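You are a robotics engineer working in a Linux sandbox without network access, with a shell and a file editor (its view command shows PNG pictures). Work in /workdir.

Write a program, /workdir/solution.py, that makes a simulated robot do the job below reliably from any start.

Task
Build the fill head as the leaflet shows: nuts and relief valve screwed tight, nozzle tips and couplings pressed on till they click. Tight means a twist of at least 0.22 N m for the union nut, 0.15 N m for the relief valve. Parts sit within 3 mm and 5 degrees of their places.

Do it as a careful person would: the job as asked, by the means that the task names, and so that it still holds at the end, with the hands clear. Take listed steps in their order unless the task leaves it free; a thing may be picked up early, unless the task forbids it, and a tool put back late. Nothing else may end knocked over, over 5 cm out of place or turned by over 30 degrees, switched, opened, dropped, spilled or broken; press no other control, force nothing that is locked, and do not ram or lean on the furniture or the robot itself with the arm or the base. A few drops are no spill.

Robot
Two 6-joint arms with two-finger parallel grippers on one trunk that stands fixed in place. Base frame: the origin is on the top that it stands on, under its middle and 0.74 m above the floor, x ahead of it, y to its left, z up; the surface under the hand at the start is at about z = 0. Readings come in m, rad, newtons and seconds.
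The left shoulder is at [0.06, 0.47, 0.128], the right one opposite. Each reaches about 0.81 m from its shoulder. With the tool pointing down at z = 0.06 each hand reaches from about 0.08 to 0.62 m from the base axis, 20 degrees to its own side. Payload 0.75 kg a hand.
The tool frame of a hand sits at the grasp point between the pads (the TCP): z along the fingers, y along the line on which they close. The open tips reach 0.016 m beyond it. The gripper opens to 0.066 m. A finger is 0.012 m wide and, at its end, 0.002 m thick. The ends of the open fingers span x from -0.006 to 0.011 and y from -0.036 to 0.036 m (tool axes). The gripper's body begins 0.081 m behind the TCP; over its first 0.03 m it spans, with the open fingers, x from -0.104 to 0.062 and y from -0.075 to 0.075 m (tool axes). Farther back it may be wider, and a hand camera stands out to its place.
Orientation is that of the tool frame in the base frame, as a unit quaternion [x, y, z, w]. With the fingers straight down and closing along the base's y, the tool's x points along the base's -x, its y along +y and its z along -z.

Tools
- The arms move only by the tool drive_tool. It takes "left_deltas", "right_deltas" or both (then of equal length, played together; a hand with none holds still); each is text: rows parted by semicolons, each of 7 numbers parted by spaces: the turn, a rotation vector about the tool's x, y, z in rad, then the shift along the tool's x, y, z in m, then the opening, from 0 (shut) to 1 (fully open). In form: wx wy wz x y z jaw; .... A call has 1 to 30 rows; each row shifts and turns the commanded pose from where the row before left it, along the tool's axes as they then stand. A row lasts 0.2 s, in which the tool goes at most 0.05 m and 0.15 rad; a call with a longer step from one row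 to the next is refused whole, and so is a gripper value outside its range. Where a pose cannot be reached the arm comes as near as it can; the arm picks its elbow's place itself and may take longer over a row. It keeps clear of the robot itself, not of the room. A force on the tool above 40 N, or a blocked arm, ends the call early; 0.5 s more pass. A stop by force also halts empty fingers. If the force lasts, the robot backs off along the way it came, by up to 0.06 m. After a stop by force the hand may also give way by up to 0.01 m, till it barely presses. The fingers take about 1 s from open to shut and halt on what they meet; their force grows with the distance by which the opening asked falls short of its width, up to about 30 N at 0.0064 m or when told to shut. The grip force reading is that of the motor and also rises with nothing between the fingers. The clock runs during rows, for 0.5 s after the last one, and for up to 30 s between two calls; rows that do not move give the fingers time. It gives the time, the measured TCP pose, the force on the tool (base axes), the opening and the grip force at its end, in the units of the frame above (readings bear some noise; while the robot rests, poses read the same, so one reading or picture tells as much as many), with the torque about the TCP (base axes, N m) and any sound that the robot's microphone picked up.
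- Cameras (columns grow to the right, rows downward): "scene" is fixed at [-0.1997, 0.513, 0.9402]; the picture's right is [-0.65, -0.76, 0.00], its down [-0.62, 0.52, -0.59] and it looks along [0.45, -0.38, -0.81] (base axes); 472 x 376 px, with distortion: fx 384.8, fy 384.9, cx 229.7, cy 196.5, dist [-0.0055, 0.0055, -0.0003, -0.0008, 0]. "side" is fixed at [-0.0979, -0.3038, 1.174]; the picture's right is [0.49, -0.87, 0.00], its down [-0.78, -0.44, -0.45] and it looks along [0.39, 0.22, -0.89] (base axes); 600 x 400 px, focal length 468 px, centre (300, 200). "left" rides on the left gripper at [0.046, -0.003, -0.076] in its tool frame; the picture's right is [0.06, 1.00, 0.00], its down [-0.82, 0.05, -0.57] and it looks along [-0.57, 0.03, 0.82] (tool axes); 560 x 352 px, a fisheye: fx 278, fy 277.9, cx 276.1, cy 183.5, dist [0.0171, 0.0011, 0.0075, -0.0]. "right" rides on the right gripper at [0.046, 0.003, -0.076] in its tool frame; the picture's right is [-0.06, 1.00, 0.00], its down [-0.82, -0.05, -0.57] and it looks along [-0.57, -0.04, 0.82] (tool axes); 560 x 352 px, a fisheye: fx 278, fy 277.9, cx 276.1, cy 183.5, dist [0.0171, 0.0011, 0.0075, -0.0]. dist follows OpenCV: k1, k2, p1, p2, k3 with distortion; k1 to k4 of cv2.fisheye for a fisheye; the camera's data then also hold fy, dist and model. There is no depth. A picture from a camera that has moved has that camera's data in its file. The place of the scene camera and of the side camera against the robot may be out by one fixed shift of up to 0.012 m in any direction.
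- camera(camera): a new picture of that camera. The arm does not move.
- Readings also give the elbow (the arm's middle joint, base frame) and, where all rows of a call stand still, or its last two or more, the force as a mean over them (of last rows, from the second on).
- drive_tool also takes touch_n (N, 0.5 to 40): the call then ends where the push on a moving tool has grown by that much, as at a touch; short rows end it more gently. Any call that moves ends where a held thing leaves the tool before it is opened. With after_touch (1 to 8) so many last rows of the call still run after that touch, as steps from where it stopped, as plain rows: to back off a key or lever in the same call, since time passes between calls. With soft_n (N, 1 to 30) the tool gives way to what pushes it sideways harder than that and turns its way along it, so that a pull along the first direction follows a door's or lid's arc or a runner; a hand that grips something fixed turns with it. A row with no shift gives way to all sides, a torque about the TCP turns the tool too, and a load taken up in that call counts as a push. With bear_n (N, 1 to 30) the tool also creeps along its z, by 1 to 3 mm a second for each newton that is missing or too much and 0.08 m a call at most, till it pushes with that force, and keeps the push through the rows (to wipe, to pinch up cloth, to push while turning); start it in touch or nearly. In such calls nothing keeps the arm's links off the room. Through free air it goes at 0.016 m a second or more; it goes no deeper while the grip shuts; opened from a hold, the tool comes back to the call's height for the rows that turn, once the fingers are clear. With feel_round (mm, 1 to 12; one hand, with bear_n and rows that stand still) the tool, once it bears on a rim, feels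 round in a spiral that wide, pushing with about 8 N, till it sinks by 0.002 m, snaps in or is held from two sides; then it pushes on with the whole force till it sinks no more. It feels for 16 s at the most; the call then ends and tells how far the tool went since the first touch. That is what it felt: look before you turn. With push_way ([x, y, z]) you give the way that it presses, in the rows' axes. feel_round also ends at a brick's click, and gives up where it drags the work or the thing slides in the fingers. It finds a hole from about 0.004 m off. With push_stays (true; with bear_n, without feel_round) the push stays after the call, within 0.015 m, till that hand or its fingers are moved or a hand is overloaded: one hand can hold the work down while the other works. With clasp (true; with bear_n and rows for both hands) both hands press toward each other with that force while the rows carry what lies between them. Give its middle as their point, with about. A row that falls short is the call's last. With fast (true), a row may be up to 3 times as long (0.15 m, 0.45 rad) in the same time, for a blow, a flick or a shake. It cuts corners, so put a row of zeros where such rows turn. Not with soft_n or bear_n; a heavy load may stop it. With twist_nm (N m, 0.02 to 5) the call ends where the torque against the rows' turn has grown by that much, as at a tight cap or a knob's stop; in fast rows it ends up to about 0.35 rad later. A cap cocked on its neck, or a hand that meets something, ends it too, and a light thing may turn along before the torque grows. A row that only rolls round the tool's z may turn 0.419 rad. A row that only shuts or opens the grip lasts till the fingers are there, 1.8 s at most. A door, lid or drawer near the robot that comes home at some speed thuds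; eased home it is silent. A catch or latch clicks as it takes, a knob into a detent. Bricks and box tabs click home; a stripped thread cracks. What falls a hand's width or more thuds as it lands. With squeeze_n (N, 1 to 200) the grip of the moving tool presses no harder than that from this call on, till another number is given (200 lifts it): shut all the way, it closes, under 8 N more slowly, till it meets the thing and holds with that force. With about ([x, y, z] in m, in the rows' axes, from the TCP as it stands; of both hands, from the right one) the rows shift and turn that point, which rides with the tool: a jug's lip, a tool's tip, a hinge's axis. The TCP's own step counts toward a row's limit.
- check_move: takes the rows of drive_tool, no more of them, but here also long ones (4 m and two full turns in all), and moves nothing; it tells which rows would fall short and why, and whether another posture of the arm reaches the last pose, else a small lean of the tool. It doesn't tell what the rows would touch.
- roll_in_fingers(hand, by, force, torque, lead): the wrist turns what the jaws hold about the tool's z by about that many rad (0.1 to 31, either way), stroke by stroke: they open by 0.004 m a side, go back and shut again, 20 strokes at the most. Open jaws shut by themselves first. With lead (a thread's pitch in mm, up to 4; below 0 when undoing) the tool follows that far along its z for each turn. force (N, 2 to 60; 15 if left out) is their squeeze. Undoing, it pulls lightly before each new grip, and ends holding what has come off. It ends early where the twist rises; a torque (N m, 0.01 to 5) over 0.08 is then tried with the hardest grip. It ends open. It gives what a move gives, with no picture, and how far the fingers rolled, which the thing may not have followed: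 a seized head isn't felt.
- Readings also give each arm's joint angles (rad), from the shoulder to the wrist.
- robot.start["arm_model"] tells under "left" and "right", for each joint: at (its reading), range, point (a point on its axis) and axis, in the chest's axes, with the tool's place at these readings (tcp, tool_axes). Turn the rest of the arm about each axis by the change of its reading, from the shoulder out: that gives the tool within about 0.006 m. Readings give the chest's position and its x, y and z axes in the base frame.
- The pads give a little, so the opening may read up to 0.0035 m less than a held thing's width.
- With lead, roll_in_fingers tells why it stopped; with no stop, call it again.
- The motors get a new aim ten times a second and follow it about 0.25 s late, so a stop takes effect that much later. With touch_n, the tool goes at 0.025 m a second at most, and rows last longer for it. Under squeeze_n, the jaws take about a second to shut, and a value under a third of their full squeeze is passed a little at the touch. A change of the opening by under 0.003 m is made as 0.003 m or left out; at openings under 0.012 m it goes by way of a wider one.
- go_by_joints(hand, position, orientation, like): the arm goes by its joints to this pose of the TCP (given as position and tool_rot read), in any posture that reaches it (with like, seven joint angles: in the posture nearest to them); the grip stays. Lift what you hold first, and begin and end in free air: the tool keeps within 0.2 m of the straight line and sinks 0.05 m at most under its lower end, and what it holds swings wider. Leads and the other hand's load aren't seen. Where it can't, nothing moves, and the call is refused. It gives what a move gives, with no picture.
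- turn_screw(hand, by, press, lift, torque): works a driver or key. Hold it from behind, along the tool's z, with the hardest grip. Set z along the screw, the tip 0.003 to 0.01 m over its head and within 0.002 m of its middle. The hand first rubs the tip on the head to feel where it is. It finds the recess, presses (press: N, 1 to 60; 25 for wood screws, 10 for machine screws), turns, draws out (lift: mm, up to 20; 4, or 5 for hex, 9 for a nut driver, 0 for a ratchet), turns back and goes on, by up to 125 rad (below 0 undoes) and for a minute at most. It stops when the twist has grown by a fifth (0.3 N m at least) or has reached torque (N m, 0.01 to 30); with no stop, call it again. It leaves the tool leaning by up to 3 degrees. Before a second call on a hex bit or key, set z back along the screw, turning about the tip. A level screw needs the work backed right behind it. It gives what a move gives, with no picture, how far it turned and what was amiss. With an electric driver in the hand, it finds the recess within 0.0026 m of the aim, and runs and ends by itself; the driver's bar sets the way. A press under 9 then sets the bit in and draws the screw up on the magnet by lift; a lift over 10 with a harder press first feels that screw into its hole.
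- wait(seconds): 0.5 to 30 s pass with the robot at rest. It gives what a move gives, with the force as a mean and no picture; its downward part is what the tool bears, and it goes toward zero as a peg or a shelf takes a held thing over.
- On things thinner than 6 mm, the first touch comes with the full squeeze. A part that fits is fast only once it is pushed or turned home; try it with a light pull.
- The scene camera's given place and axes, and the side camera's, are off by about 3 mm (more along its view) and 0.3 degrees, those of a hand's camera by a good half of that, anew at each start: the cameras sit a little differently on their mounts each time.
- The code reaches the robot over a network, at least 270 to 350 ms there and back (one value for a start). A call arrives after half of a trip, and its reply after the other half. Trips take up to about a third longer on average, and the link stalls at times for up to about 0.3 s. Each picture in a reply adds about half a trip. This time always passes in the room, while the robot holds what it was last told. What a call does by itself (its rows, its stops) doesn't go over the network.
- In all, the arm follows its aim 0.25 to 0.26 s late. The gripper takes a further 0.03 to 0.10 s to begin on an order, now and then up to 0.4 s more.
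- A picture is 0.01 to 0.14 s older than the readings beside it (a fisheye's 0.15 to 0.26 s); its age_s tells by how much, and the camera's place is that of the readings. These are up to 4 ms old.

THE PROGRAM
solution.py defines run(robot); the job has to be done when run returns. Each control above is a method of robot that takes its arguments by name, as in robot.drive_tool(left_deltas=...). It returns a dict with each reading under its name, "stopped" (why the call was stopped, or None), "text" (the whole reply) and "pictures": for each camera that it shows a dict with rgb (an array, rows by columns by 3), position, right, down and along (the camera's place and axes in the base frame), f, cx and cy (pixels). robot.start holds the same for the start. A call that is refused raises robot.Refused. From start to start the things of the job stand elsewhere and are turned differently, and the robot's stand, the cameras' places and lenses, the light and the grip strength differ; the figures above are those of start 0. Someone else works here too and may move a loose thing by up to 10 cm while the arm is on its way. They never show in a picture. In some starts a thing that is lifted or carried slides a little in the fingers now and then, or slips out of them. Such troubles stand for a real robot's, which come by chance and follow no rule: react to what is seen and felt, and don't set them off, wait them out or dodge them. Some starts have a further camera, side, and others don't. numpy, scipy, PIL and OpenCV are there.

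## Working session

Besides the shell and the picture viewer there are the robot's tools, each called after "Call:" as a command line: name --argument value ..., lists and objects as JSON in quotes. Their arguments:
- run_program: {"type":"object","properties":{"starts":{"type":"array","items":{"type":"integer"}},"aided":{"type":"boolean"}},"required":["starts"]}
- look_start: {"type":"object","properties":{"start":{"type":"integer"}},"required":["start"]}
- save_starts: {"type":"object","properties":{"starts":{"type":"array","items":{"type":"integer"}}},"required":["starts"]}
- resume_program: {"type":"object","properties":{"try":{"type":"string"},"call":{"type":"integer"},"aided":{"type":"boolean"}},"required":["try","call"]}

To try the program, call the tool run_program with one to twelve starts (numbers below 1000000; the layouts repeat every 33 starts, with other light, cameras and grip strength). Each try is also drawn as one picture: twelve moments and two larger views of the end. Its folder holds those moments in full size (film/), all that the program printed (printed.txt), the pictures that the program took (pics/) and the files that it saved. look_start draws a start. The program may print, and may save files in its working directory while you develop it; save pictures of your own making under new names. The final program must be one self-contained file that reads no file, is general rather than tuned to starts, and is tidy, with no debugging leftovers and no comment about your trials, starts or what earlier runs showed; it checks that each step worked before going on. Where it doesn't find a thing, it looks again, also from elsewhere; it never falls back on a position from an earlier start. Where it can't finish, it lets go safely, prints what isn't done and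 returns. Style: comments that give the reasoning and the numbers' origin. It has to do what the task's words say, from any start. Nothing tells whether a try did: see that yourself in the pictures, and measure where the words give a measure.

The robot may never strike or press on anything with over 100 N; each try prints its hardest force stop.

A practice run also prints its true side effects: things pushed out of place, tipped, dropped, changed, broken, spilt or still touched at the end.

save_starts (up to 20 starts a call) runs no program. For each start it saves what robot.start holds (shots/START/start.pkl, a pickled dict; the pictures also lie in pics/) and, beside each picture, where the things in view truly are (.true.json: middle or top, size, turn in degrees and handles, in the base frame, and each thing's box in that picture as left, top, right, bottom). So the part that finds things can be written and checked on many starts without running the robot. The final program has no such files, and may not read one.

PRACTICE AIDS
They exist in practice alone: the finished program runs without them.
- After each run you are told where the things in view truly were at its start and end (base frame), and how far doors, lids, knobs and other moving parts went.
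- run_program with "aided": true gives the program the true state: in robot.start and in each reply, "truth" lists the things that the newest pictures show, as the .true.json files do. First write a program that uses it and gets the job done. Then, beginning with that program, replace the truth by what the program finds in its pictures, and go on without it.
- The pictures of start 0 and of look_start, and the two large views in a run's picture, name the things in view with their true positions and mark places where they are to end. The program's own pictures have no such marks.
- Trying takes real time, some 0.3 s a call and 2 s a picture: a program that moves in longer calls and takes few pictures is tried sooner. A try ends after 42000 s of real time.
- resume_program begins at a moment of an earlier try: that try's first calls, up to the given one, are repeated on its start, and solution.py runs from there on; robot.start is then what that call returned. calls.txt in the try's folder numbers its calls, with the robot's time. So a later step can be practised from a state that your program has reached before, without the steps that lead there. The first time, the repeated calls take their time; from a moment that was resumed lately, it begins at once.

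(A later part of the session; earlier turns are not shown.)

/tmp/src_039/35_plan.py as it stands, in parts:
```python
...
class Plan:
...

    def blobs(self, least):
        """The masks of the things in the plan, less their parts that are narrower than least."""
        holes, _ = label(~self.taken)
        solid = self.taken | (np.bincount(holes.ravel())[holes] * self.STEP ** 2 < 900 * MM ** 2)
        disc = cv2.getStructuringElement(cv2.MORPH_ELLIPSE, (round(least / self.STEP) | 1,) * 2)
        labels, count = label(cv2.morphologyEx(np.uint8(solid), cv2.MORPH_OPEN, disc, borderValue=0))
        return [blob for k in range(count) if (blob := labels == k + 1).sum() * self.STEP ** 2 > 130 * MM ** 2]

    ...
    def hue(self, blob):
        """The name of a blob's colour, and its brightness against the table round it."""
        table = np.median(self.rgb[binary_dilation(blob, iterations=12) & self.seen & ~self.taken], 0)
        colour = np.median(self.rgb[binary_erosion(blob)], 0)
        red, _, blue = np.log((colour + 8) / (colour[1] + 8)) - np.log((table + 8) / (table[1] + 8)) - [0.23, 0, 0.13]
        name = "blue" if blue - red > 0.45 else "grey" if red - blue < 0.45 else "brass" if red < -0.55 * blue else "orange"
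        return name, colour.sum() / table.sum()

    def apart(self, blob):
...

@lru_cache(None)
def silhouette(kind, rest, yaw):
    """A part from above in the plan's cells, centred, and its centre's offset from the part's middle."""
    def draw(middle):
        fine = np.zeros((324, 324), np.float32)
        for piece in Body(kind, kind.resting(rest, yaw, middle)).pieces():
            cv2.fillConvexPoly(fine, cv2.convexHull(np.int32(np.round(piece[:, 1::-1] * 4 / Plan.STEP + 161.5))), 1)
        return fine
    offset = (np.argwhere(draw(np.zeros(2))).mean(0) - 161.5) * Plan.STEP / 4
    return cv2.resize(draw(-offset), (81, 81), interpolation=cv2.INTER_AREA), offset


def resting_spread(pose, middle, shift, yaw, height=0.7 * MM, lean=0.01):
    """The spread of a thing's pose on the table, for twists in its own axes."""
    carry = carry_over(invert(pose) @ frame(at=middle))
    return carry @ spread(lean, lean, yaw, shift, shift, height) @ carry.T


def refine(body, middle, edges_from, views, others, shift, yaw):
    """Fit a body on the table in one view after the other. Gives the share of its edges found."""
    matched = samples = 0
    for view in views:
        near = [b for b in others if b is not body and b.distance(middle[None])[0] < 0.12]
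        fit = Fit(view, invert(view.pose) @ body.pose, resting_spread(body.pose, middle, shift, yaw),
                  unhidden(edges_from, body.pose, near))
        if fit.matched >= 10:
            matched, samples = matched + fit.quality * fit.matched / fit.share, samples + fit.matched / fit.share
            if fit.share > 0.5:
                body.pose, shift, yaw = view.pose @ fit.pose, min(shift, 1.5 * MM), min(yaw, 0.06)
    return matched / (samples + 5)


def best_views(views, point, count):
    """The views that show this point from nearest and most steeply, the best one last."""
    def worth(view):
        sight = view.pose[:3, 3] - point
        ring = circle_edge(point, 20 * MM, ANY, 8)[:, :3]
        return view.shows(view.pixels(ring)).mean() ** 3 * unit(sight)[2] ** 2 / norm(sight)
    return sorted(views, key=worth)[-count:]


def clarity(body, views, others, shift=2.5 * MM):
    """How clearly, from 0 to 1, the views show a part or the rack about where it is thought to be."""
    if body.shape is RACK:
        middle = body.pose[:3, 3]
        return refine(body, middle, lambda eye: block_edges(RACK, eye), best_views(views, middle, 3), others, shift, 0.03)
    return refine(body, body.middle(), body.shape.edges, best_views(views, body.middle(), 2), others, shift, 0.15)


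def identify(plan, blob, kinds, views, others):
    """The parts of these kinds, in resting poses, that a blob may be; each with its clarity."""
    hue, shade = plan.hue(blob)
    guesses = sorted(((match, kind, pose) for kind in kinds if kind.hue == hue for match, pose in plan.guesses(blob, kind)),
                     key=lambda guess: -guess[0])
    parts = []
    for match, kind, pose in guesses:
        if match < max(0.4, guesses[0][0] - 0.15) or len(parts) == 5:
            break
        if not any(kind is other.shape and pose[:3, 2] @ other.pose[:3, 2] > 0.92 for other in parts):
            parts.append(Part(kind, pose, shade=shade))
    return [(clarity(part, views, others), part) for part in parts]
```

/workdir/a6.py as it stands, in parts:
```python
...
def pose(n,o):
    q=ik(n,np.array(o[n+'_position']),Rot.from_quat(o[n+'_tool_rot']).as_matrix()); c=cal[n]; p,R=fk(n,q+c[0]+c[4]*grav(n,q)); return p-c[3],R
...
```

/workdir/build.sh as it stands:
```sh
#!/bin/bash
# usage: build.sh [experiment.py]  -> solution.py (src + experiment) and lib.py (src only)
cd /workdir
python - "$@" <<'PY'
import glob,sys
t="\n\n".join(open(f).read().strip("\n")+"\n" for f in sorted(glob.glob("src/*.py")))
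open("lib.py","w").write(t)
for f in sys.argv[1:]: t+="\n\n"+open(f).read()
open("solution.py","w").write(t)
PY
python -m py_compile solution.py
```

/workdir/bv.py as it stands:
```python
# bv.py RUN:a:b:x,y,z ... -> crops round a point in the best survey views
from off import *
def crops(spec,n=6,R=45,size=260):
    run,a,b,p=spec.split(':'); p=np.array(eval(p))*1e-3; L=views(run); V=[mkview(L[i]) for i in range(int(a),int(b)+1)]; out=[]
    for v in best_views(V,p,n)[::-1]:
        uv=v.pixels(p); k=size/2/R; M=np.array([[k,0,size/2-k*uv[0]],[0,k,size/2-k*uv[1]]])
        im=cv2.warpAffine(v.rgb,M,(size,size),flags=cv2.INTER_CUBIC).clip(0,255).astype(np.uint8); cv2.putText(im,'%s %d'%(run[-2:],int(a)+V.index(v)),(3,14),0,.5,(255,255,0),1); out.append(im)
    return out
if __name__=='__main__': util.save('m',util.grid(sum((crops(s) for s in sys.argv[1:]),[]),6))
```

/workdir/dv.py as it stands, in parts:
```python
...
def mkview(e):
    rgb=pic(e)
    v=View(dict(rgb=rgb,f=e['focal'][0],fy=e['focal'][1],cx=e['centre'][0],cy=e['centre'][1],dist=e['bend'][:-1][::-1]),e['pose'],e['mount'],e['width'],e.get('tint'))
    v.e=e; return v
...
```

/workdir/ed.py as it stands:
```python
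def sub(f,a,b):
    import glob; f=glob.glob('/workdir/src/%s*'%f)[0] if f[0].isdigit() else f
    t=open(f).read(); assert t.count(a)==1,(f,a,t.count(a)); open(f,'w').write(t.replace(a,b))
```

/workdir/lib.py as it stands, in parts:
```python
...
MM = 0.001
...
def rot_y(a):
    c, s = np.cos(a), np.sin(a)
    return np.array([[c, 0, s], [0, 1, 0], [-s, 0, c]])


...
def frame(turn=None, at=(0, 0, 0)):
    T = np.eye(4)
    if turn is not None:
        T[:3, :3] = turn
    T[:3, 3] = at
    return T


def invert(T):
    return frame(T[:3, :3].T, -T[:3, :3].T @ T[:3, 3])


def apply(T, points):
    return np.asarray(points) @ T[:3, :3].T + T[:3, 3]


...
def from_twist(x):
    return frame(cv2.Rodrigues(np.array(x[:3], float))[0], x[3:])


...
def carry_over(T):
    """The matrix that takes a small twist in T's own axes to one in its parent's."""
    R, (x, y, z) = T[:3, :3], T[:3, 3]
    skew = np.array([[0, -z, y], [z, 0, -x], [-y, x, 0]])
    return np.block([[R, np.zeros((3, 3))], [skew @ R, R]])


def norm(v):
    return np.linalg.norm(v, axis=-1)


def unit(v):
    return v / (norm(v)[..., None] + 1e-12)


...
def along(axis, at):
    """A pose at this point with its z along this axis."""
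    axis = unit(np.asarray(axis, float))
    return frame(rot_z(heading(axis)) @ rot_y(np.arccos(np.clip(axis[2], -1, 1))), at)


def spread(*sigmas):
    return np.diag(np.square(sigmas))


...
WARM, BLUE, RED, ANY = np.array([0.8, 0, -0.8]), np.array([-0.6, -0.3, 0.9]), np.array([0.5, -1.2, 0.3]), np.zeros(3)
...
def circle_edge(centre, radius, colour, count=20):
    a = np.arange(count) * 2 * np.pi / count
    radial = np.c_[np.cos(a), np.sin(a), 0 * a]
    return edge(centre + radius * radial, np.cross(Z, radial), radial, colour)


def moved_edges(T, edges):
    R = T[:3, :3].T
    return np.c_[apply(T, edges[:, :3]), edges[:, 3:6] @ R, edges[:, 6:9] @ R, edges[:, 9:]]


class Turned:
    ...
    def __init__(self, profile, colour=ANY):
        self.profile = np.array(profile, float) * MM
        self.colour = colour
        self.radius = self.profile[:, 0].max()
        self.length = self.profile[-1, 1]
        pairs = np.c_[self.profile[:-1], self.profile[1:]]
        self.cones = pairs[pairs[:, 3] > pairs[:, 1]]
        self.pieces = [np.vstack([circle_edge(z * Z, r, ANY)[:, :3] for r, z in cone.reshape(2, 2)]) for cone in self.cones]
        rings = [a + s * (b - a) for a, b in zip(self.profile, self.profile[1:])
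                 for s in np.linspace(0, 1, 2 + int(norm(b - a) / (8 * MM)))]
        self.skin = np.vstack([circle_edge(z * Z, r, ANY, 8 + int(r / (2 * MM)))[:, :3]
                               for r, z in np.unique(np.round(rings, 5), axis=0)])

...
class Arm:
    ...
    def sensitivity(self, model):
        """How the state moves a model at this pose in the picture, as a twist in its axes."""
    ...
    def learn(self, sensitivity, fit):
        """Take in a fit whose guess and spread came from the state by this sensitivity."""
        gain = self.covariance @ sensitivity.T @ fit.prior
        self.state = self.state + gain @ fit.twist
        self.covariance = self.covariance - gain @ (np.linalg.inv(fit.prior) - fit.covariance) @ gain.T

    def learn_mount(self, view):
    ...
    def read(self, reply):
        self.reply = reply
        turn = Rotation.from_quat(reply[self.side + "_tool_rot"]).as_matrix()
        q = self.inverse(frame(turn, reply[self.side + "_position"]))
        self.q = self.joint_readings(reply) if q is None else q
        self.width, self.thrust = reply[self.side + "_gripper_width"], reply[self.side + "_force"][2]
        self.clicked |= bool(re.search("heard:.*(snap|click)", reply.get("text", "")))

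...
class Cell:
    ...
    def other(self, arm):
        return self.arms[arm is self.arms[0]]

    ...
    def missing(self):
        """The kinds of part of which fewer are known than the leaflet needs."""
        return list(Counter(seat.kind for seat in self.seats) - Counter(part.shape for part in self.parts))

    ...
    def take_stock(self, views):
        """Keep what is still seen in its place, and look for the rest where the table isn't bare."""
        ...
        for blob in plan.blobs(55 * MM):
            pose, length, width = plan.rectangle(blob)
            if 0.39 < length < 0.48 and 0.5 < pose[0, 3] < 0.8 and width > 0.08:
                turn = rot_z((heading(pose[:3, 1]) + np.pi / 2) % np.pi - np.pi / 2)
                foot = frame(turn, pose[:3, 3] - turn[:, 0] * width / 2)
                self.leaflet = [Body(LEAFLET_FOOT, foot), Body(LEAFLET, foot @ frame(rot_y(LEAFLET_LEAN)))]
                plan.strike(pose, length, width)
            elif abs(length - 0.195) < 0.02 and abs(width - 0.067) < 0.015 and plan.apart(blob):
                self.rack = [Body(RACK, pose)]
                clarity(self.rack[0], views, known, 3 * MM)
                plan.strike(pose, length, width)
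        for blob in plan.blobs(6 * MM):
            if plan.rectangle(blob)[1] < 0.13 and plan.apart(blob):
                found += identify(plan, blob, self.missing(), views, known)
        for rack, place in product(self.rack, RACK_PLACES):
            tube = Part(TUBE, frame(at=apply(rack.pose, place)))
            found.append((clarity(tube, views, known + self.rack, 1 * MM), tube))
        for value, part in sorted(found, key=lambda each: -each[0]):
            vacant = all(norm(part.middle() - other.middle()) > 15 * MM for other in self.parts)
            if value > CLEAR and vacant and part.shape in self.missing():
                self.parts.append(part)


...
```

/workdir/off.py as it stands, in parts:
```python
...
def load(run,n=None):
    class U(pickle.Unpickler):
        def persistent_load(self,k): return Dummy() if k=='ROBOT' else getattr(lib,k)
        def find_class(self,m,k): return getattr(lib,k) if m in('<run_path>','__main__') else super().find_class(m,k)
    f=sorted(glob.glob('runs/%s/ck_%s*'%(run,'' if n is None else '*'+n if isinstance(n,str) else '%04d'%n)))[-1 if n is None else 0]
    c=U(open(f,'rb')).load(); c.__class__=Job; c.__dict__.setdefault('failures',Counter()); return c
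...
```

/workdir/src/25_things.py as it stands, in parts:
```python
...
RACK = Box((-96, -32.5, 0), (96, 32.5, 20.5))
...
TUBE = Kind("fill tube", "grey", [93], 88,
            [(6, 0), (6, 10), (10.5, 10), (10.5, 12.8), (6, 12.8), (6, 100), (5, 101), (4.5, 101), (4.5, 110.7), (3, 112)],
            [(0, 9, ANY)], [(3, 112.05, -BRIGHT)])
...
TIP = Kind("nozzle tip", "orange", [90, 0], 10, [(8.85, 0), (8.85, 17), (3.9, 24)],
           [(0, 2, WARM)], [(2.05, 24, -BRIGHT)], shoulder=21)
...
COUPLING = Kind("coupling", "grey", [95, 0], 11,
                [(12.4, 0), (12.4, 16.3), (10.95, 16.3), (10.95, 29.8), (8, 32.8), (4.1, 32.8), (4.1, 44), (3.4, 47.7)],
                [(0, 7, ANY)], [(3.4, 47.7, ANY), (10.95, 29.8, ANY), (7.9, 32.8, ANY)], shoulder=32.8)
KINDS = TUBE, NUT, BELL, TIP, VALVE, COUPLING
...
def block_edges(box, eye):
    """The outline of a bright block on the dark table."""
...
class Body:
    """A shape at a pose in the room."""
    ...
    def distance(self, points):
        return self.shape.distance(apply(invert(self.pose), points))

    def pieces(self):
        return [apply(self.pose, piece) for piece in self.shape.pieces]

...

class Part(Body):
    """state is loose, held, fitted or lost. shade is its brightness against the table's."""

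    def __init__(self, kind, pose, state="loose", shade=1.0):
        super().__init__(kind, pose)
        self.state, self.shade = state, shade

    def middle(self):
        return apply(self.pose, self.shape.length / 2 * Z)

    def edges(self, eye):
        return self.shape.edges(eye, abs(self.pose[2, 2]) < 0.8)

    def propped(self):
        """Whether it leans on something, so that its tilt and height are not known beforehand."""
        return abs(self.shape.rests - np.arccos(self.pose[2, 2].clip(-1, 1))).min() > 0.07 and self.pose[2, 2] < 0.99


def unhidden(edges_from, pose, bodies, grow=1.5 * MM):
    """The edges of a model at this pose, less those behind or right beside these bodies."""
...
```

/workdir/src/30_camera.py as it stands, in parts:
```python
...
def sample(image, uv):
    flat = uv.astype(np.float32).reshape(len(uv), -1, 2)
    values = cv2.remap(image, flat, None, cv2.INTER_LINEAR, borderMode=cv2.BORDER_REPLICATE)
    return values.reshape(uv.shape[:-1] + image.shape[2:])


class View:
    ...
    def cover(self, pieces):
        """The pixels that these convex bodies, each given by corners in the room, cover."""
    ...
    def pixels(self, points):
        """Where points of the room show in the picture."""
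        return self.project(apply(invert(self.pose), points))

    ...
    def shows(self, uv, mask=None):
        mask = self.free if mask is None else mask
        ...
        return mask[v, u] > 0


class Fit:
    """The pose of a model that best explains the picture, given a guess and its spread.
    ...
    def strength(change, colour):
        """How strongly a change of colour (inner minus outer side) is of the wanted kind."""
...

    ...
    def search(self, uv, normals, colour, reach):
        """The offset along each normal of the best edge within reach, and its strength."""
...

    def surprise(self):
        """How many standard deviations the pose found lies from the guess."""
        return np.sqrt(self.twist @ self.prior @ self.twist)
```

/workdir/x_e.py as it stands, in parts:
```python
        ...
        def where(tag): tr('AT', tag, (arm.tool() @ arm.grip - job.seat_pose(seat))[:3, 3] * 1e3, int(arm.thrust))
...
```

```bash
cd /workdir; cat > /tmp/e1.py <<'EOF'
from ed import sub
sub('25', '''class Part(Body):
    """state is loose, held, fitted or lost. shade is its brightness against the table's."""

    def __init__(self, kind, pose, state="loose", shade=1.0):
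        super().__init__(kind, pose)
        self.state, self.shade = state, shade
''', '''def resting_spread(pose, middle, shift, yaw, height=0.5 * MM, lean=0.01):
    """The spread of a thing's pose on the table, for twists in its own axes."""
    carry = carry_over(invert(pose) @ frame(at=middle))
    return carry @ spread(lean, lean, yaw, shift, shift, height) @ carry.T


class Rack(Body):
    def __init__(self, pose):
        super().__init__(RACK, pose)

    def middle(self):
        return self.pose[:3, 3]

    def edges(self, eye):
        return block_edges(RACK, eye)

    def doubt(self, shift):
        return resting_spread(self.pose, self.middle(), shift, 0.03)


class Part(Body):
    """state is loose, held, fitted or lost. shade is its brightness against the table's."""

    def __init__(self, kind, pose, state="loose"):
        super().__init__(kind, pose)
        self.state, self.shade = state, 1.0
''')
sub('25', '''    def propped(self):
        """Whether it leans on something, so that its tilt and height are not known beforehand."""
        return abs(self.shape.rests - np.arccos(self.pose[2, 2].clip(-1, 1))).min() > 0.07 and self.pose[2, 2] < 0.99
''', '''    def doubt(self, shift):
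        """The spread of its pose. If it leans on something, its tilt and height are in doubt too."""
        lean = np.arccos(self.pose[2, 2].clip(-1, 1))
        propped = abs(np.r_[self.shape.rests, 0] - lean).min() > 0.05
        return resting_spread(self.pose, self.middle(), shift, 0.12, *[shift, 0.08] * bool(propped))

    def turned_over(self):
        return Part(self.shape, self.pose @ frame(rot_y(np.pi), self.shape.length * Z))
''')
s=open('src/35_plan.py').read()
a=s.index('def resting_spread'); b=s.index('def best_views')
s=s[:a]+s[b:]
a=s.index('def clarity'); b=s.index('def identify')
s=s[:a]+'''def clarity(body, views, others, shift=2.5 * MM):
    """How clearly, from 0 to 1, the views show a body about where it is thought to be. They also correct its pose."""
    middle, covariance, found, expected = body.middle(), body.doubt(shift), 0, 0
    near = [other for other in others if other is not body and other.distance(middle[None])[0] < 0.12]
    for view in best_views(views, middle, 5):
        # Away from the manifold, a picture's own pose is out by a millimetre or so.
        fit = Fit(view, invert(view.pose) @ body.pose, covariance + spread(*[3e-3] * 3, *[1 * MM] * 3),
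                  unhidden(body.edges, body.pose, near))
        found, expected = found + fit.quality * fit.count, expected + fit.count
        if fit.matched >= 10 and fit.share > 0.5:
            twist, covariance = fit.correct(covariance)
            body.pose = body.pose @ from_twist(twist)
    return found / (expected + 20)


def shade_of(part, views):
    """A part's brightness against the rest of the picture, which is mostly table."""
    axis = apply(part.pose, np.linspace(0.1, 0.6, 6)[:, None] * part.shape.length * Z)
    return np.median([sample(view.rgb, view.pixels(axis)).mean(1) / np.median(view.rgb[view.free > 0].mean(1))
                      for view in best_views(views, part.middle(), 5)])


'''+s[b:]
s=s.replace('''steeply, the best one last."""''','''steeply, the best one first."""').replace('XXX','')'''[:len('''steeply, the best one first."""''')])
s=s.replace("return sorted(views, key=worth)[-count:]","return sorted(views, key=worth, reverse=True)[:count]")
s=s.replace("hue, shade = plan.hue(blob)","hue = plan.hue(blob)").replace("Part(kind, pose, shade=shade)","Part(kind, pose)")
s=s.replace('''"""The name of a blob's colour, and its brightness against the table round it."""''','''"""The name of a blob's colour, judged against the table round it."""''')
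s=s.replace('''        name = "blue" if''','''        return "blue" if''').replace('''        return name, colour.sum() / table.sum()\n''','')
open('src/35_plan.py','w').write(s)
sub('30','''    def surprise(self):''','''    def correct(self, covariance, sensitivity=np.eye(6)):
        """The change and the new covariance of a state that had this share in the guess and its spread."""
        gain = covariance @ sensitivity.T @ self.prior
        return gain @ self.twist, covariance - gain @ (np.linalg.inv(self.prior) - self.covariance) @ gain.T

    def surprise(self):''')
sub('40','''        gain = self.covariance @ sensitivity.T @ fit.prior
        self.state = self.state + gain @ fit.twist
        self.covariance = self.covariance - gain @ (np.linalg.inv(fit.prior) - fit.covariance) @ gain.T
''','''        change, self.covariance = fit.correct(self.covariance, sensitivity)
        self.state = self.state + change
''')
sub('50','self.rack = [Body(RACK, pose)]','self.rack = [Rack(pose)]')
sub('50','''                self.parts.append(part)''','''                self.parts.append(part)
                part.shade = shade_of(part, views)''')
EOF
python /tmp/e1.py 2>&1 || PYTHONPATH=. python /tmp/e1.py; sed -i 's/for v in best_views(V,p,n)\[::-1\]/for v in best_views(V,p,n)/' bv.py; ./build.sh; grep -h STOCK runs/038_*/trace.txt runs/039_*/trace.txt | wc -l; grep STOCK runs/042_*/trace.txt | cut -c1-170 | awk -F: '{c[$1]++; if (c[$1]<=3) print}'; cat x_drop.py | head -50
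```

```text
38
runs/042_start10/trace.txt:STOCK 103 243s cpu 14 mem 263 views 14..47 missing [] rack 1 leaflet 2
runs/042_start10/trace.txt:STOCK 336 789s cpu 55 mem 274 views 77..112 missing ['can bell'] rack 1 leaflet 2
runs/042_start10/trace.txt:STOCK 410 967s cpu 65 mem 372 views 77..148 missing ['can bell'] rack 1 leaflet 2
runs/042_start11/trace.txt:STOCK 105 258s cpu 20 mem 264 views 14..47 missing [] rack 1 leaflet 2
runs/042_start11/trace.txt:STOCK 363 836s cpu 73 mem 276 views 80..115 missing ['can bell'] rack 1 leaflet 2
runs/042_start11/trace.txt:STOCK 437 1013s cpu 92 mem 373 views 80..151 missing ['can bell'] rack 1 leaflet 2
runs/042_start12/trace.txt:STOCK 107 260s cpu 17 mem 266 views 14..48 missing [] rack 1 leaflet 2
runs/042_start12/trace.txt:STOCK 350 793s cpu 62 mem 279 views 75..110 missing [] rack 1 leaflet 2
runs/042_start12/trace.txt:STOCK 608 1313s cpu 87 mem 327 views 151..186 missing [] rack 1 leaflet 2
runs/042_start13/trace.txt:STOCK 105 245s cpu 15 mem 265 views 14..48 missing [] rack 1 leaflet 2
runs/042_start13/trace.txt:STOCK 346 761s cpu 55 mem 275 views 79..114 missing ['union nut'] rack 1 leaflet 2
runs/042_start13/trace.txt:STOCK 420 939s cpu 69 mem 372 views 79..150 missing [] rack 1 leaflet 2
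runs/042_start14/trace.txt:STOCK 107 251s cpu 16 mem 267 views 14..48 missing [] rack 1 leaflet 2
runs/042_start14/trace.txt:STOCK 331 747s cpu 49 mem 280 views 75..110 missing [] rack 1 leaflet 2
runs/042_start14/trace.txt:STOCK 644 1404s cpu 113 mem 280 views 152..187 missing [] rack 1 leaflet 2
runs/042_start9/trace.txt:STOCK 105 248s cpu 15 mem 266 views 14..48 missing [] rack 1 leaflet 2
runs/042_start9/trace.txt:STOCK 331 744s cpu 46 mem 278 views 74..109 missing [] rack 1 leaflet 2
runs/042_start9/trace.txt:STOCK 973 2003s cpu 120 mem 280 views 209..244 missing ['nozzle tip'] rack 1 leaflet 2
TRUTH = {}
def _note(r):
    truth = r.get('truth') or []
    if isinstance(truth, dict): truth = truth.get('things') or [t for v in truth.values() if isinstance(v, (list, dict)) for t in (v.get('things', []) if isinstance(v, dict) else v)]
    for t in truth:
        if isinstance(t, dict) and 'centre' in t: TRUTH[t['name'], tuple(np.round(np.array(t['centre'][:2]) * 200))] = t
class Proxy(Proxy):
    def __getattr__(self, name):
        f = getattr(self.r, name)
        def call(**k):
            self.n += 1
            r = f(**k); _note(r); return r
        return call
def scatter(job, rng, share):
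    for seat in job.seats:
        cand = [p for p in job.parts if p.shape is seat.kind and p.state == 'loose']
        if not cand or rng.random() > share.get(seat.kind, 1): continue
        part = cand[0]; way = job.way(part, seat)
        if not way: continue
        _, start, take, goal, give = way[0]; arm = take.arm
        try:
            job.take(part, take, start.rise)
            q = arm.joints_for(job.over(give, goal.rise)); arm.above = None
            path = [arm.q] + job.space(arm).route(arm, q, arm.width, Hull(apply(arm.grip, part.shape.skin)))
            fine = np.vstack([np.linspace(a, b, 2 + int(sweep(b - a) / 0.02))[1:] for a, b in zip(path, path[1:])])
            k = int(min(rng.integers(0, 7), 0.6 * len(fine)))
            if k: arm.follow(fine[:k][::-2][::-1])
            tr('DROP', part.shape.name, (arm.tool() @ arm.grip)[:3, 3] * 1e3)
            arm.held, part.state = None, 'lost'
            arm.jaw = arm.jaw_sent = min(1, (arm.width + 8 * MM) / FULL_OPENING)
            arm.follow(fine[k:k + 8][::-2][::-1])
            job.parts.remove(part); job.floor = 60 * MM
            job.park(arm); job.floor = 0
        except Trouble as e:
            job.floor = 0; job.clear_hands(); job.parts = [p for p in job.parts if p.state != 'lost']
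def unscrewed(job):
    for s in job.seats:
        if s.twist: s.place, s.entry, s.rest, s.twist = s.place + s.rest * Z, s.entry - s.rest, 0, 0
        elif s.kind is BELL: s.place, s.entry = s.place + 6 * MM * Z, s.entry - 6 * MM
def show_truth():
    for n, t in sorted(TRUTH.items()): tr('   true', n[0], np.round(np.array(t['centre']) * 1e3), 'tilt', t.get('tilt'))
def go_on(job, attempts=3):
    for seat in job.seats:
        for attempt in range(attempts * (not seat.done)):
            try:
                if attempt: job.recover(seat)
                job.step(seat); break
            except Trouble as e:
                print(seat.name, e)
                if 'there is no' in str(e) or 'no hand' in str(e):
```

```bash
cd /workdir; cat > /tmp/e2.py <<'EOF'
from ed import sub
sub('20','''        self.skin = np.vstack([circle_edge(z * Z, r, ANY, 8 + int(r / (2 * MM)))[:, :3]
                               for r, z in np.unique(np.round(rings, 5), axis=0)])''','''        self.rings = np.unique(np.round(rings, 5), axis=0)
        self.skin = np.vstack([circle_edge(z * Z, r, ANY, 8 + int(r / (2 * MM)))[:, :3] for r, z in self.rings])''')
sub('35','''    def blobs(self, least):''','''    def cells(self, points):
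        return np.clip(np.round((points[..., :2] - self.low) / self.STEP), 0, np.array(self.seen.shape) - 1).astype(np.int32)

    def relief(self, bodies):
        """The height of the highest of these bodies over each cell."""
        heights = np.zeros(self.seen.shape, np.float32)
        for piece in sorted((piece for body in bodies for piece in body.pieces()), key=lambda piece: piece[:, 2].max()):
            cv2.fillConvexPoly(heights, cv2.convexHull(self.cells(piece[:, :2])[:, ::-1].copy()), float(piece[:, 2].max()))
        return heights

    def blobs(self, least):''')
s=open('src/35_plan.py').read().rstrip('\n')
s+='''


@lru_cache(None)
def sketches(kind, lying):
    """48 of a part's edge samples, counted from its middle, for eyes in its x-z plane every 15 degrees from its axis."""
    middle = kind.length / 2 * Z
    found = [kind.edges(middle + 0.3 * rot_y(angle) @ Z, lying) for angle in np.linspace(0.02, np.pi - 0.02, 13)]
    return np.float32([moved_edges(frame(at=-middle), edges[np.linspace(0, len(edges) - 1, 48).astype(int)]) for edges in found])


class Rummage:
    """The search for a part that has fallen against or onto other things, so that it has no blob of its own.

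    Thousands of poses in which it could rest are judged by their edges; the best are varied and judged again.
    """

    def __init__(self, plan, views, known, flat):
        self.plan, self.views, self.known, self.flat = plan, views, known, flat
        self.relief, self.rng = plan.relief(known), np.random.default_rng(0)
        unexplained = plan.taken & ~binary_dilation(self.relief > 0, iterations=3)
        spots = binary_dilation(binary_erosion(unexplained), iterations=5) | binary_dilation(plan.relief(flat) > 0, iterations=12)
        spots = plan.points[spots & (self.relief < 0.1)]
        tiles = np.floor(spots[:, :2] / 0.08)
        self.tiles = [spots[(tiles == tile).all(1)] for tile in np.unique(tiles, axis=0)]

    def settle(self, kind, rest, draws):
        """The middles and axes of parts, drawn as (x, y, yaw), that have sunk as low as the relief lets them."""
        tipping = 7 * kind.length * np.linspace(-1, 1, 15) if np.sin(rest) > 0.1 else np.zeros(1)
        sine, cosine = np.sin(rest + tipping)[:, None], np.cos(rest + tipping)[:, None]
        radius, height = (kind.rings - [0, kind.length / 2]).T
        way = np.c_[np.cos(draws[:, 2]), np.sin(draws[:, 2])]
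        cells = self.plan.cells(draws[:, None, None, :2] + way[:, None, None] * (height * sine + radius * cosine)[..., None])
        levels = (self.relief[cells[..., 0], cells[..., 1]] - height * cosine + radius * sine).max(2)
        lowest = levels.argmin(1)
        return np.c_[draws[:, :2], levels.min(1)], np.c_[way * sine[lowest], cosine[lowest]]

    def unexplained(self, view):
        """The pixels that show neither a known thing nor the outline of one of the flat ones."""
        mask = view.cover([piece for body in self.known if body not in self.flat for piece in body.pieces()])
        for body in self.flat:
            mask |= cv2.morphologyEx(view.cover(body.pieces()), cv2.MORPH_GRADIENT, np.ones((3, 3), np.uint8))
        return view.free > cv2.dilate(mask, np.ones((7, 7), np.uint8))

    @staticmethod
    def glance(view, mask, edges, middles, axes, blur):
        """How strongly a blurred picture shows the edges of each of these poses."""
        sight = unit(view.pose[:3, 3] - middles)
        across = unit(np.cross(axes, sight))
        turns = np.float32(np.stack([np.cross(across, axes), across, axes], 1))
        edges = edges[np.round(np.arccos((sight * axes).sum(1).clip(-1, 1)) * 12 / np.pi).astype(int)]
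        inner, outer = (view.pixels((edges[..., :3] + side * blur * MM * edges[..., 6:9]) @ turns + middles[:, None]) for side in (-1, 1))
        image = cv2.GaussianBlur(view.rgb, (0, 0), 0.7 * blur)
        step = Fit.strength(sample(image, inner) - sample(image, outer), edges[..., 9:])
        return np.where(view.shows(outer, mask), np.tanh(step / 20), 0.15).mean(1)

    def best_in(self, spots, kind, rest):
        lying, views = bool(np.sin(rest) > 0.1), best_views(self.views, spots.mean(0), 3)
        masks, count = [self.unexplained(view) for view in views], 100 + len(spots) * (1 + int(50 * kind.length) * lying)
        draws = np.c_[self.rng.choice(spots, count)[:, :2], self.rng.uniform(-np.pi, np.pi, count)]
        for blur in (3, 2, 1.3, 1):
            middles, axes = self.settle(kind, rest, draws)
            score = np.mean([self.glance(*each, sketches(kind, lying), middles, axes, blur) for each in zip(views, masks)], 0)
            best = np.argsort(-score)[:20]
            draws = np.repeat(draws[best], 30, 0) + self.rng.normal(0, blur * MM, (600, 3)) * [0.7, 0.7, 1.5 / kind.length]
            draws[::4, 2] += np.pi
        return score[best[0]], Part(kind, along(axes[best[0]], middles[best[0]] - axes[best[0]] * kind.length / 2))

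    def find(self, kind):
        """The likeliest parts of this kind, each with its clarity."""
        found = sorted((self.best_in(spots, kind, rest) for spots in self.tiles for rest in kind.rests), key=lambda each: -each[0])
        return [(clarity(part, self.views, self.known), part) for _, part in found[:10]]
'''
open('src/35_plan.py','w').write(s)
EOF
PYTHONPATH=. python /tmp/e2.py; ./build.sh
cat > t27.py <<'EOF'
# first-stage stock on recorded surveys: clarities of accepted and rejected
from off import *
import re
def stocks(run): return [tuple(map(int,re.search(r'views (\d+)\.\.(\d+)',l).groups())) for l in open('runs/%s/trace.txt'%run) if l.startswith('STOCK')]
def tilt(p): return np.degrees(np.arccos(p.pose[2,2].clip(-1,1)))
def ps(p): return '%s(%d,%d,%d t%d)'%(p.shape.name.split()[-1],*(p.middle()*1e3),tilt(p))
if __name__=='__main__':
  for run in sys.argv[1:]:
    c=load(run,'survey'); ref=c.parts; c.parts=[]; c.rack=[]; L=views(run); a,b=stocks(run)[0]
    V=[mkview(L[i]) for i in range(a,b+1)]; rec=[]; _c=lib.clarity
    def cl(body,*a,**k): v=_c(body,*a,**k); rec.append((v,body)); return v
    lib.clarity=cl; t=time.time(); c.take_stock(V); lib.clarity=_c
    val={id(b):v for v,b in rec}; out=[]
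    for k in KINDS: out.append(k.name.split()[-1]+' '+'/'.join('%.2f'%v for v in sorted(val[id(p)] for p in c.parts if p.shape is k)[:2]))
    bad=[ps(p) for p in c.parts if not any(q.shape is p.shape and norm(q.middle()-p.middle())<.004 and q.pose[:3,2]@p.pose[:3,2]>.98 for q in ref)]
    def wrong(p): return isinstance(p,Part) and not any(q.shape is p.shape and norm(q.middle()-p.middle())<.012 and q.pose[:3,2]@p.pose[:3,2]>.8 for q in ref)
    def margin(v,p): return min([val[id(q)]-v for q in c.parts if norm(q.middle()-p.middle())<.02],default=9)
    w=[(v,p) for v,p in rec if wrong(p)]
    print(run,'%.0fs'%(time.time()-t),'rack %.2f'%val[id(c.rack[0])],*out,'sh',*['%.2f'%p.shade for p in c.parts if p.shape is COUPLING],'miss',len(c.missing()),bad,'| margin',*['%.2f %s'%(margin(v,p),ps(p)) for v,p in sorted(w,key=lambda e:margin(*e))[:1]],'| stray',*['%.2f %s'%(v,ps(p)) for v,p in sorted(w,key=lambda e:-e[0]) if margin(v,p)==9][:1],flush=True)
EOF
(python t27.py 038_start1 038_start2 039_start{3,4,5,6,7} > /tmp/o1 2>&1 &  python t27.py 039_start8 042_start{9,10,11,12,13,14} > /tmp/o2 2>&1; wait); cat /tmp/o1 /tmp/o2
```

```text
038_start1 12s rack 0.66 tube 0.66/0.69 nut 0.77/0.80 bell 0.74/0.79 tip 0.75/0.77 valve 0.41 coupling 0.55/0.66 sh 1.35 0.55 miss 0 [] | margin 0.07 valve(382,-97,13 t90) | stray 0.27 coupling(117,-549,11 t94)
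038_start2 12s rack 0.67 tube 0.73/0.74 nut 0.82/0.85 bell 0.84/0.85 tip 0.77/0.78 valve 0.69 coupling 0.58/0.78 sh 1.58 0.70 miss 0 [] | margin 0.28 tip(391,-306,9 t90) | stray
039_start3 12s rack 0.66 tube 0.71/0.72 nut 0.86/0.87 bell 0.85/0.87 tip 0.72/0.80 valve 0.64 coupling 0.56/0.67 sh 1.04 0.60 miss 0 [] | margin 0.12 tip(549,-324,9 t90) | stray 0.21 coupling(110,-566,23 t0)
039_start4 13s rack 0.65 tube 0.65/0.66 nut 0.83/0.83 bell 0.83/0.90 tip 0.73/0.81 valve 0.58 coupling 0.51/0.68 sh 1.04 0.63 miss 0 [] | margin 0.14 tip(76,-9,8 t90) | stray 0.11 nut(19,-374,17 t90)
039_start5 14s rack 0.48 tube 0.72/0.72 nut 0.84/0.85 bell 0.87/0.91 tip 0.80/0.80 valve 0.61 coupling 0.61/0.73 sh 1.55 0.54 miss 0 [] | margin 0.22 tip(435,-263,9 t90) | stray 0.43 tube(-65,587,7 t92)
039_start6 15s rack 0.63 tube 0.61/0.64 nut 0.77/0.78 bell 0.69/0.79 tip 0.76/0.77 valve 0.69 coupling 0.36/0.69 sh 1.21 0.50 miss 0 [] | margin 0.25 nut(477,-4,9 t178) | stray 0.17 coupling(23,376,23 t0)
039_start7 17s rack 0.71 tube 0.71/0.74 nut 0.84/0.85 bell 0.87/0.90 tip 0.82/0.82 valve 0.50 coupling 0.67/0.74 sh 1.34 0.49 miss 0 [] | margin 0.12 valve(451,-117,12 t89) | stray 0.42 tube(-71,582,8 t93)
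039_start8 15s rack 0.60 tube 0.71/0.73 nut 0.82/0.83 bell 0.83/0.85 tip 0.77/0.78 valve 0.67 coupling 0.46/0.67 sh 0.93 0.49 miss 1 [] | margin 0.19 coupling(392,17,11 t95) | stray 0.39 tube(-72,582,8 t93)
042_start9 14s rack 0.56 tube 0.68/0.68 nut 0.74/0.76 bell 0.80/0.80 tip 0.72/0.75 valve 0.64 coupling 0.51/0.68 sh 1.36 0.56 miss 0 ['coupling(415,-279,10 t94)'] | margin 0.00 coupling(415,-279,10 t94) | stray 0.32 coupling(144,-419,11 t95)
042_start10 14s rack 0.53 tube 0.67/0.67 nut 0.81/0.84 bell 0.77/0.80 tip 0.62/0.70 valve 0.47 coupling 0.49/0.74 sh 1.16 1.15 miss 0 ['coupling(220,25,11 t94)'] | margin 0.00 coupling(220,25,11 t94) | stray 0.45 tube(-73,581,8 t93)
042_start11 24s rack 0.55 tube 0.65/0.66 nut 0.85/0.87 bell 0.85/0.86 tip 0.77/0.82 valve 0.58 coupling 0.53/0.81 sh 1.63 0.60 miss 0 ['tip(499,-209,9 t89)'] | margin 0.00 tip(499,-209,9 t89) | stray 0.45 tube(-84,68,8 t92)
042_start12 17s rack 0.60 tube 0.73/0.75 nut 0.86/0.87 bell 0.81/0.83 tip 0.77/0.80 valve 0.65 coupling 0.54/0.70 sh 1.59 0.49 miss 0 [] | margin 0.32 tip(399,-357,9 t89) | stray 0.41 tube(723,-302,8 t92)
042_start13 15s rack 0.66 tube 0.64/0.65 nut 0.84/0.85 bell 0.89/0.89 tip 0.71/0.77 valve 0.67 coupling 0.52/0.75 sh 1.45 0.47 miss 0 [] | margin 0.16 coupling(391,-25,12 t94) | stray
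042_start14 17s rack 0.64 tube 0.68/0.72 nut 0.79/0.83 bell 0.83/0.87 tip 0.78/0.79 valve 0.61 coupling 0.52/0.74 sh 1.41 0.54 miss 0 [] | margin 0.01 tip(90,-131,8 t90) | stray 0.32 tube(125,541,8 t93)
```

```bash
cd /workdir; python - <<'EOF'
from t27 import *
for run,k in (('039_start8',None),('042_start10',COUPLING),('042_start9',COUPLING),('039_start6',COUPLING),('042_start11',TIP)):
    c=load(run,'survey'); print(run,[ps(p)+'%.2f'%p.shade for p in c.parts if p.shape is k or k is None and p.shape is not TUBE])
EOF
grep -A22 -m1 STOCK runs/039_start8/trace.txt | head -1 | cut -c1-150
python bv.py 042_start10:14:47:220,25,11 042_start9:14:48:415,-279,10 042_start11:14:47:499,-209,9 042_start14:14:48:90,-131,8 038_start1:14:47:382,-97,13
```

```text
039_start8 ['bell(323,-241,14 t0)0.72', 'bell(514,-428,13 t0)0.89', 'nut(154,234,9 t0)1.56', 'bell(193,-353,14 t0)0.70', 'nut(376,228,8 t0)1.96', 'bell(397,83,14 t0)1.05', 'nut(209,409,8 t0)1.79', 'nut(447,170,8 t0)2.04', 'tip(428,-108,9 t89)1.46', 'tip(297,-426,9 t89)1.21', 'tip(463,-189,9 t89)1.35', 'tip(118,-179,9 t89)1.12', 'coupling(367,-61,12 t95)1.51', 'valve(213,70,12 t90)0.98', 'coupling(401,17,11 t94)0.83']
042_start10 ['coupling(233,13,12 t95)1.40', 'coupling(386,-128,11 t95)0.87']
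042_start9 ['coupling(360,-470,12 t95)1.47', 'coupling(14,391,11 t94)0.91']
039_start6 ['coupling(239,-181,11 t95)1.63', 'coupling(408,-65,11 t95)0.90']
042_start11 ['tip(502,-203,9 t90)1.54', 'tip(262,-315,9 t89)1.51', 'tip(430,-355,9 t89)1.39', 'tip(276,-198,9 t89)1.42']
STOCK 109 263s cpu 14 mem 266 views 14..48 missing [] rack 1 leaflet 2
```

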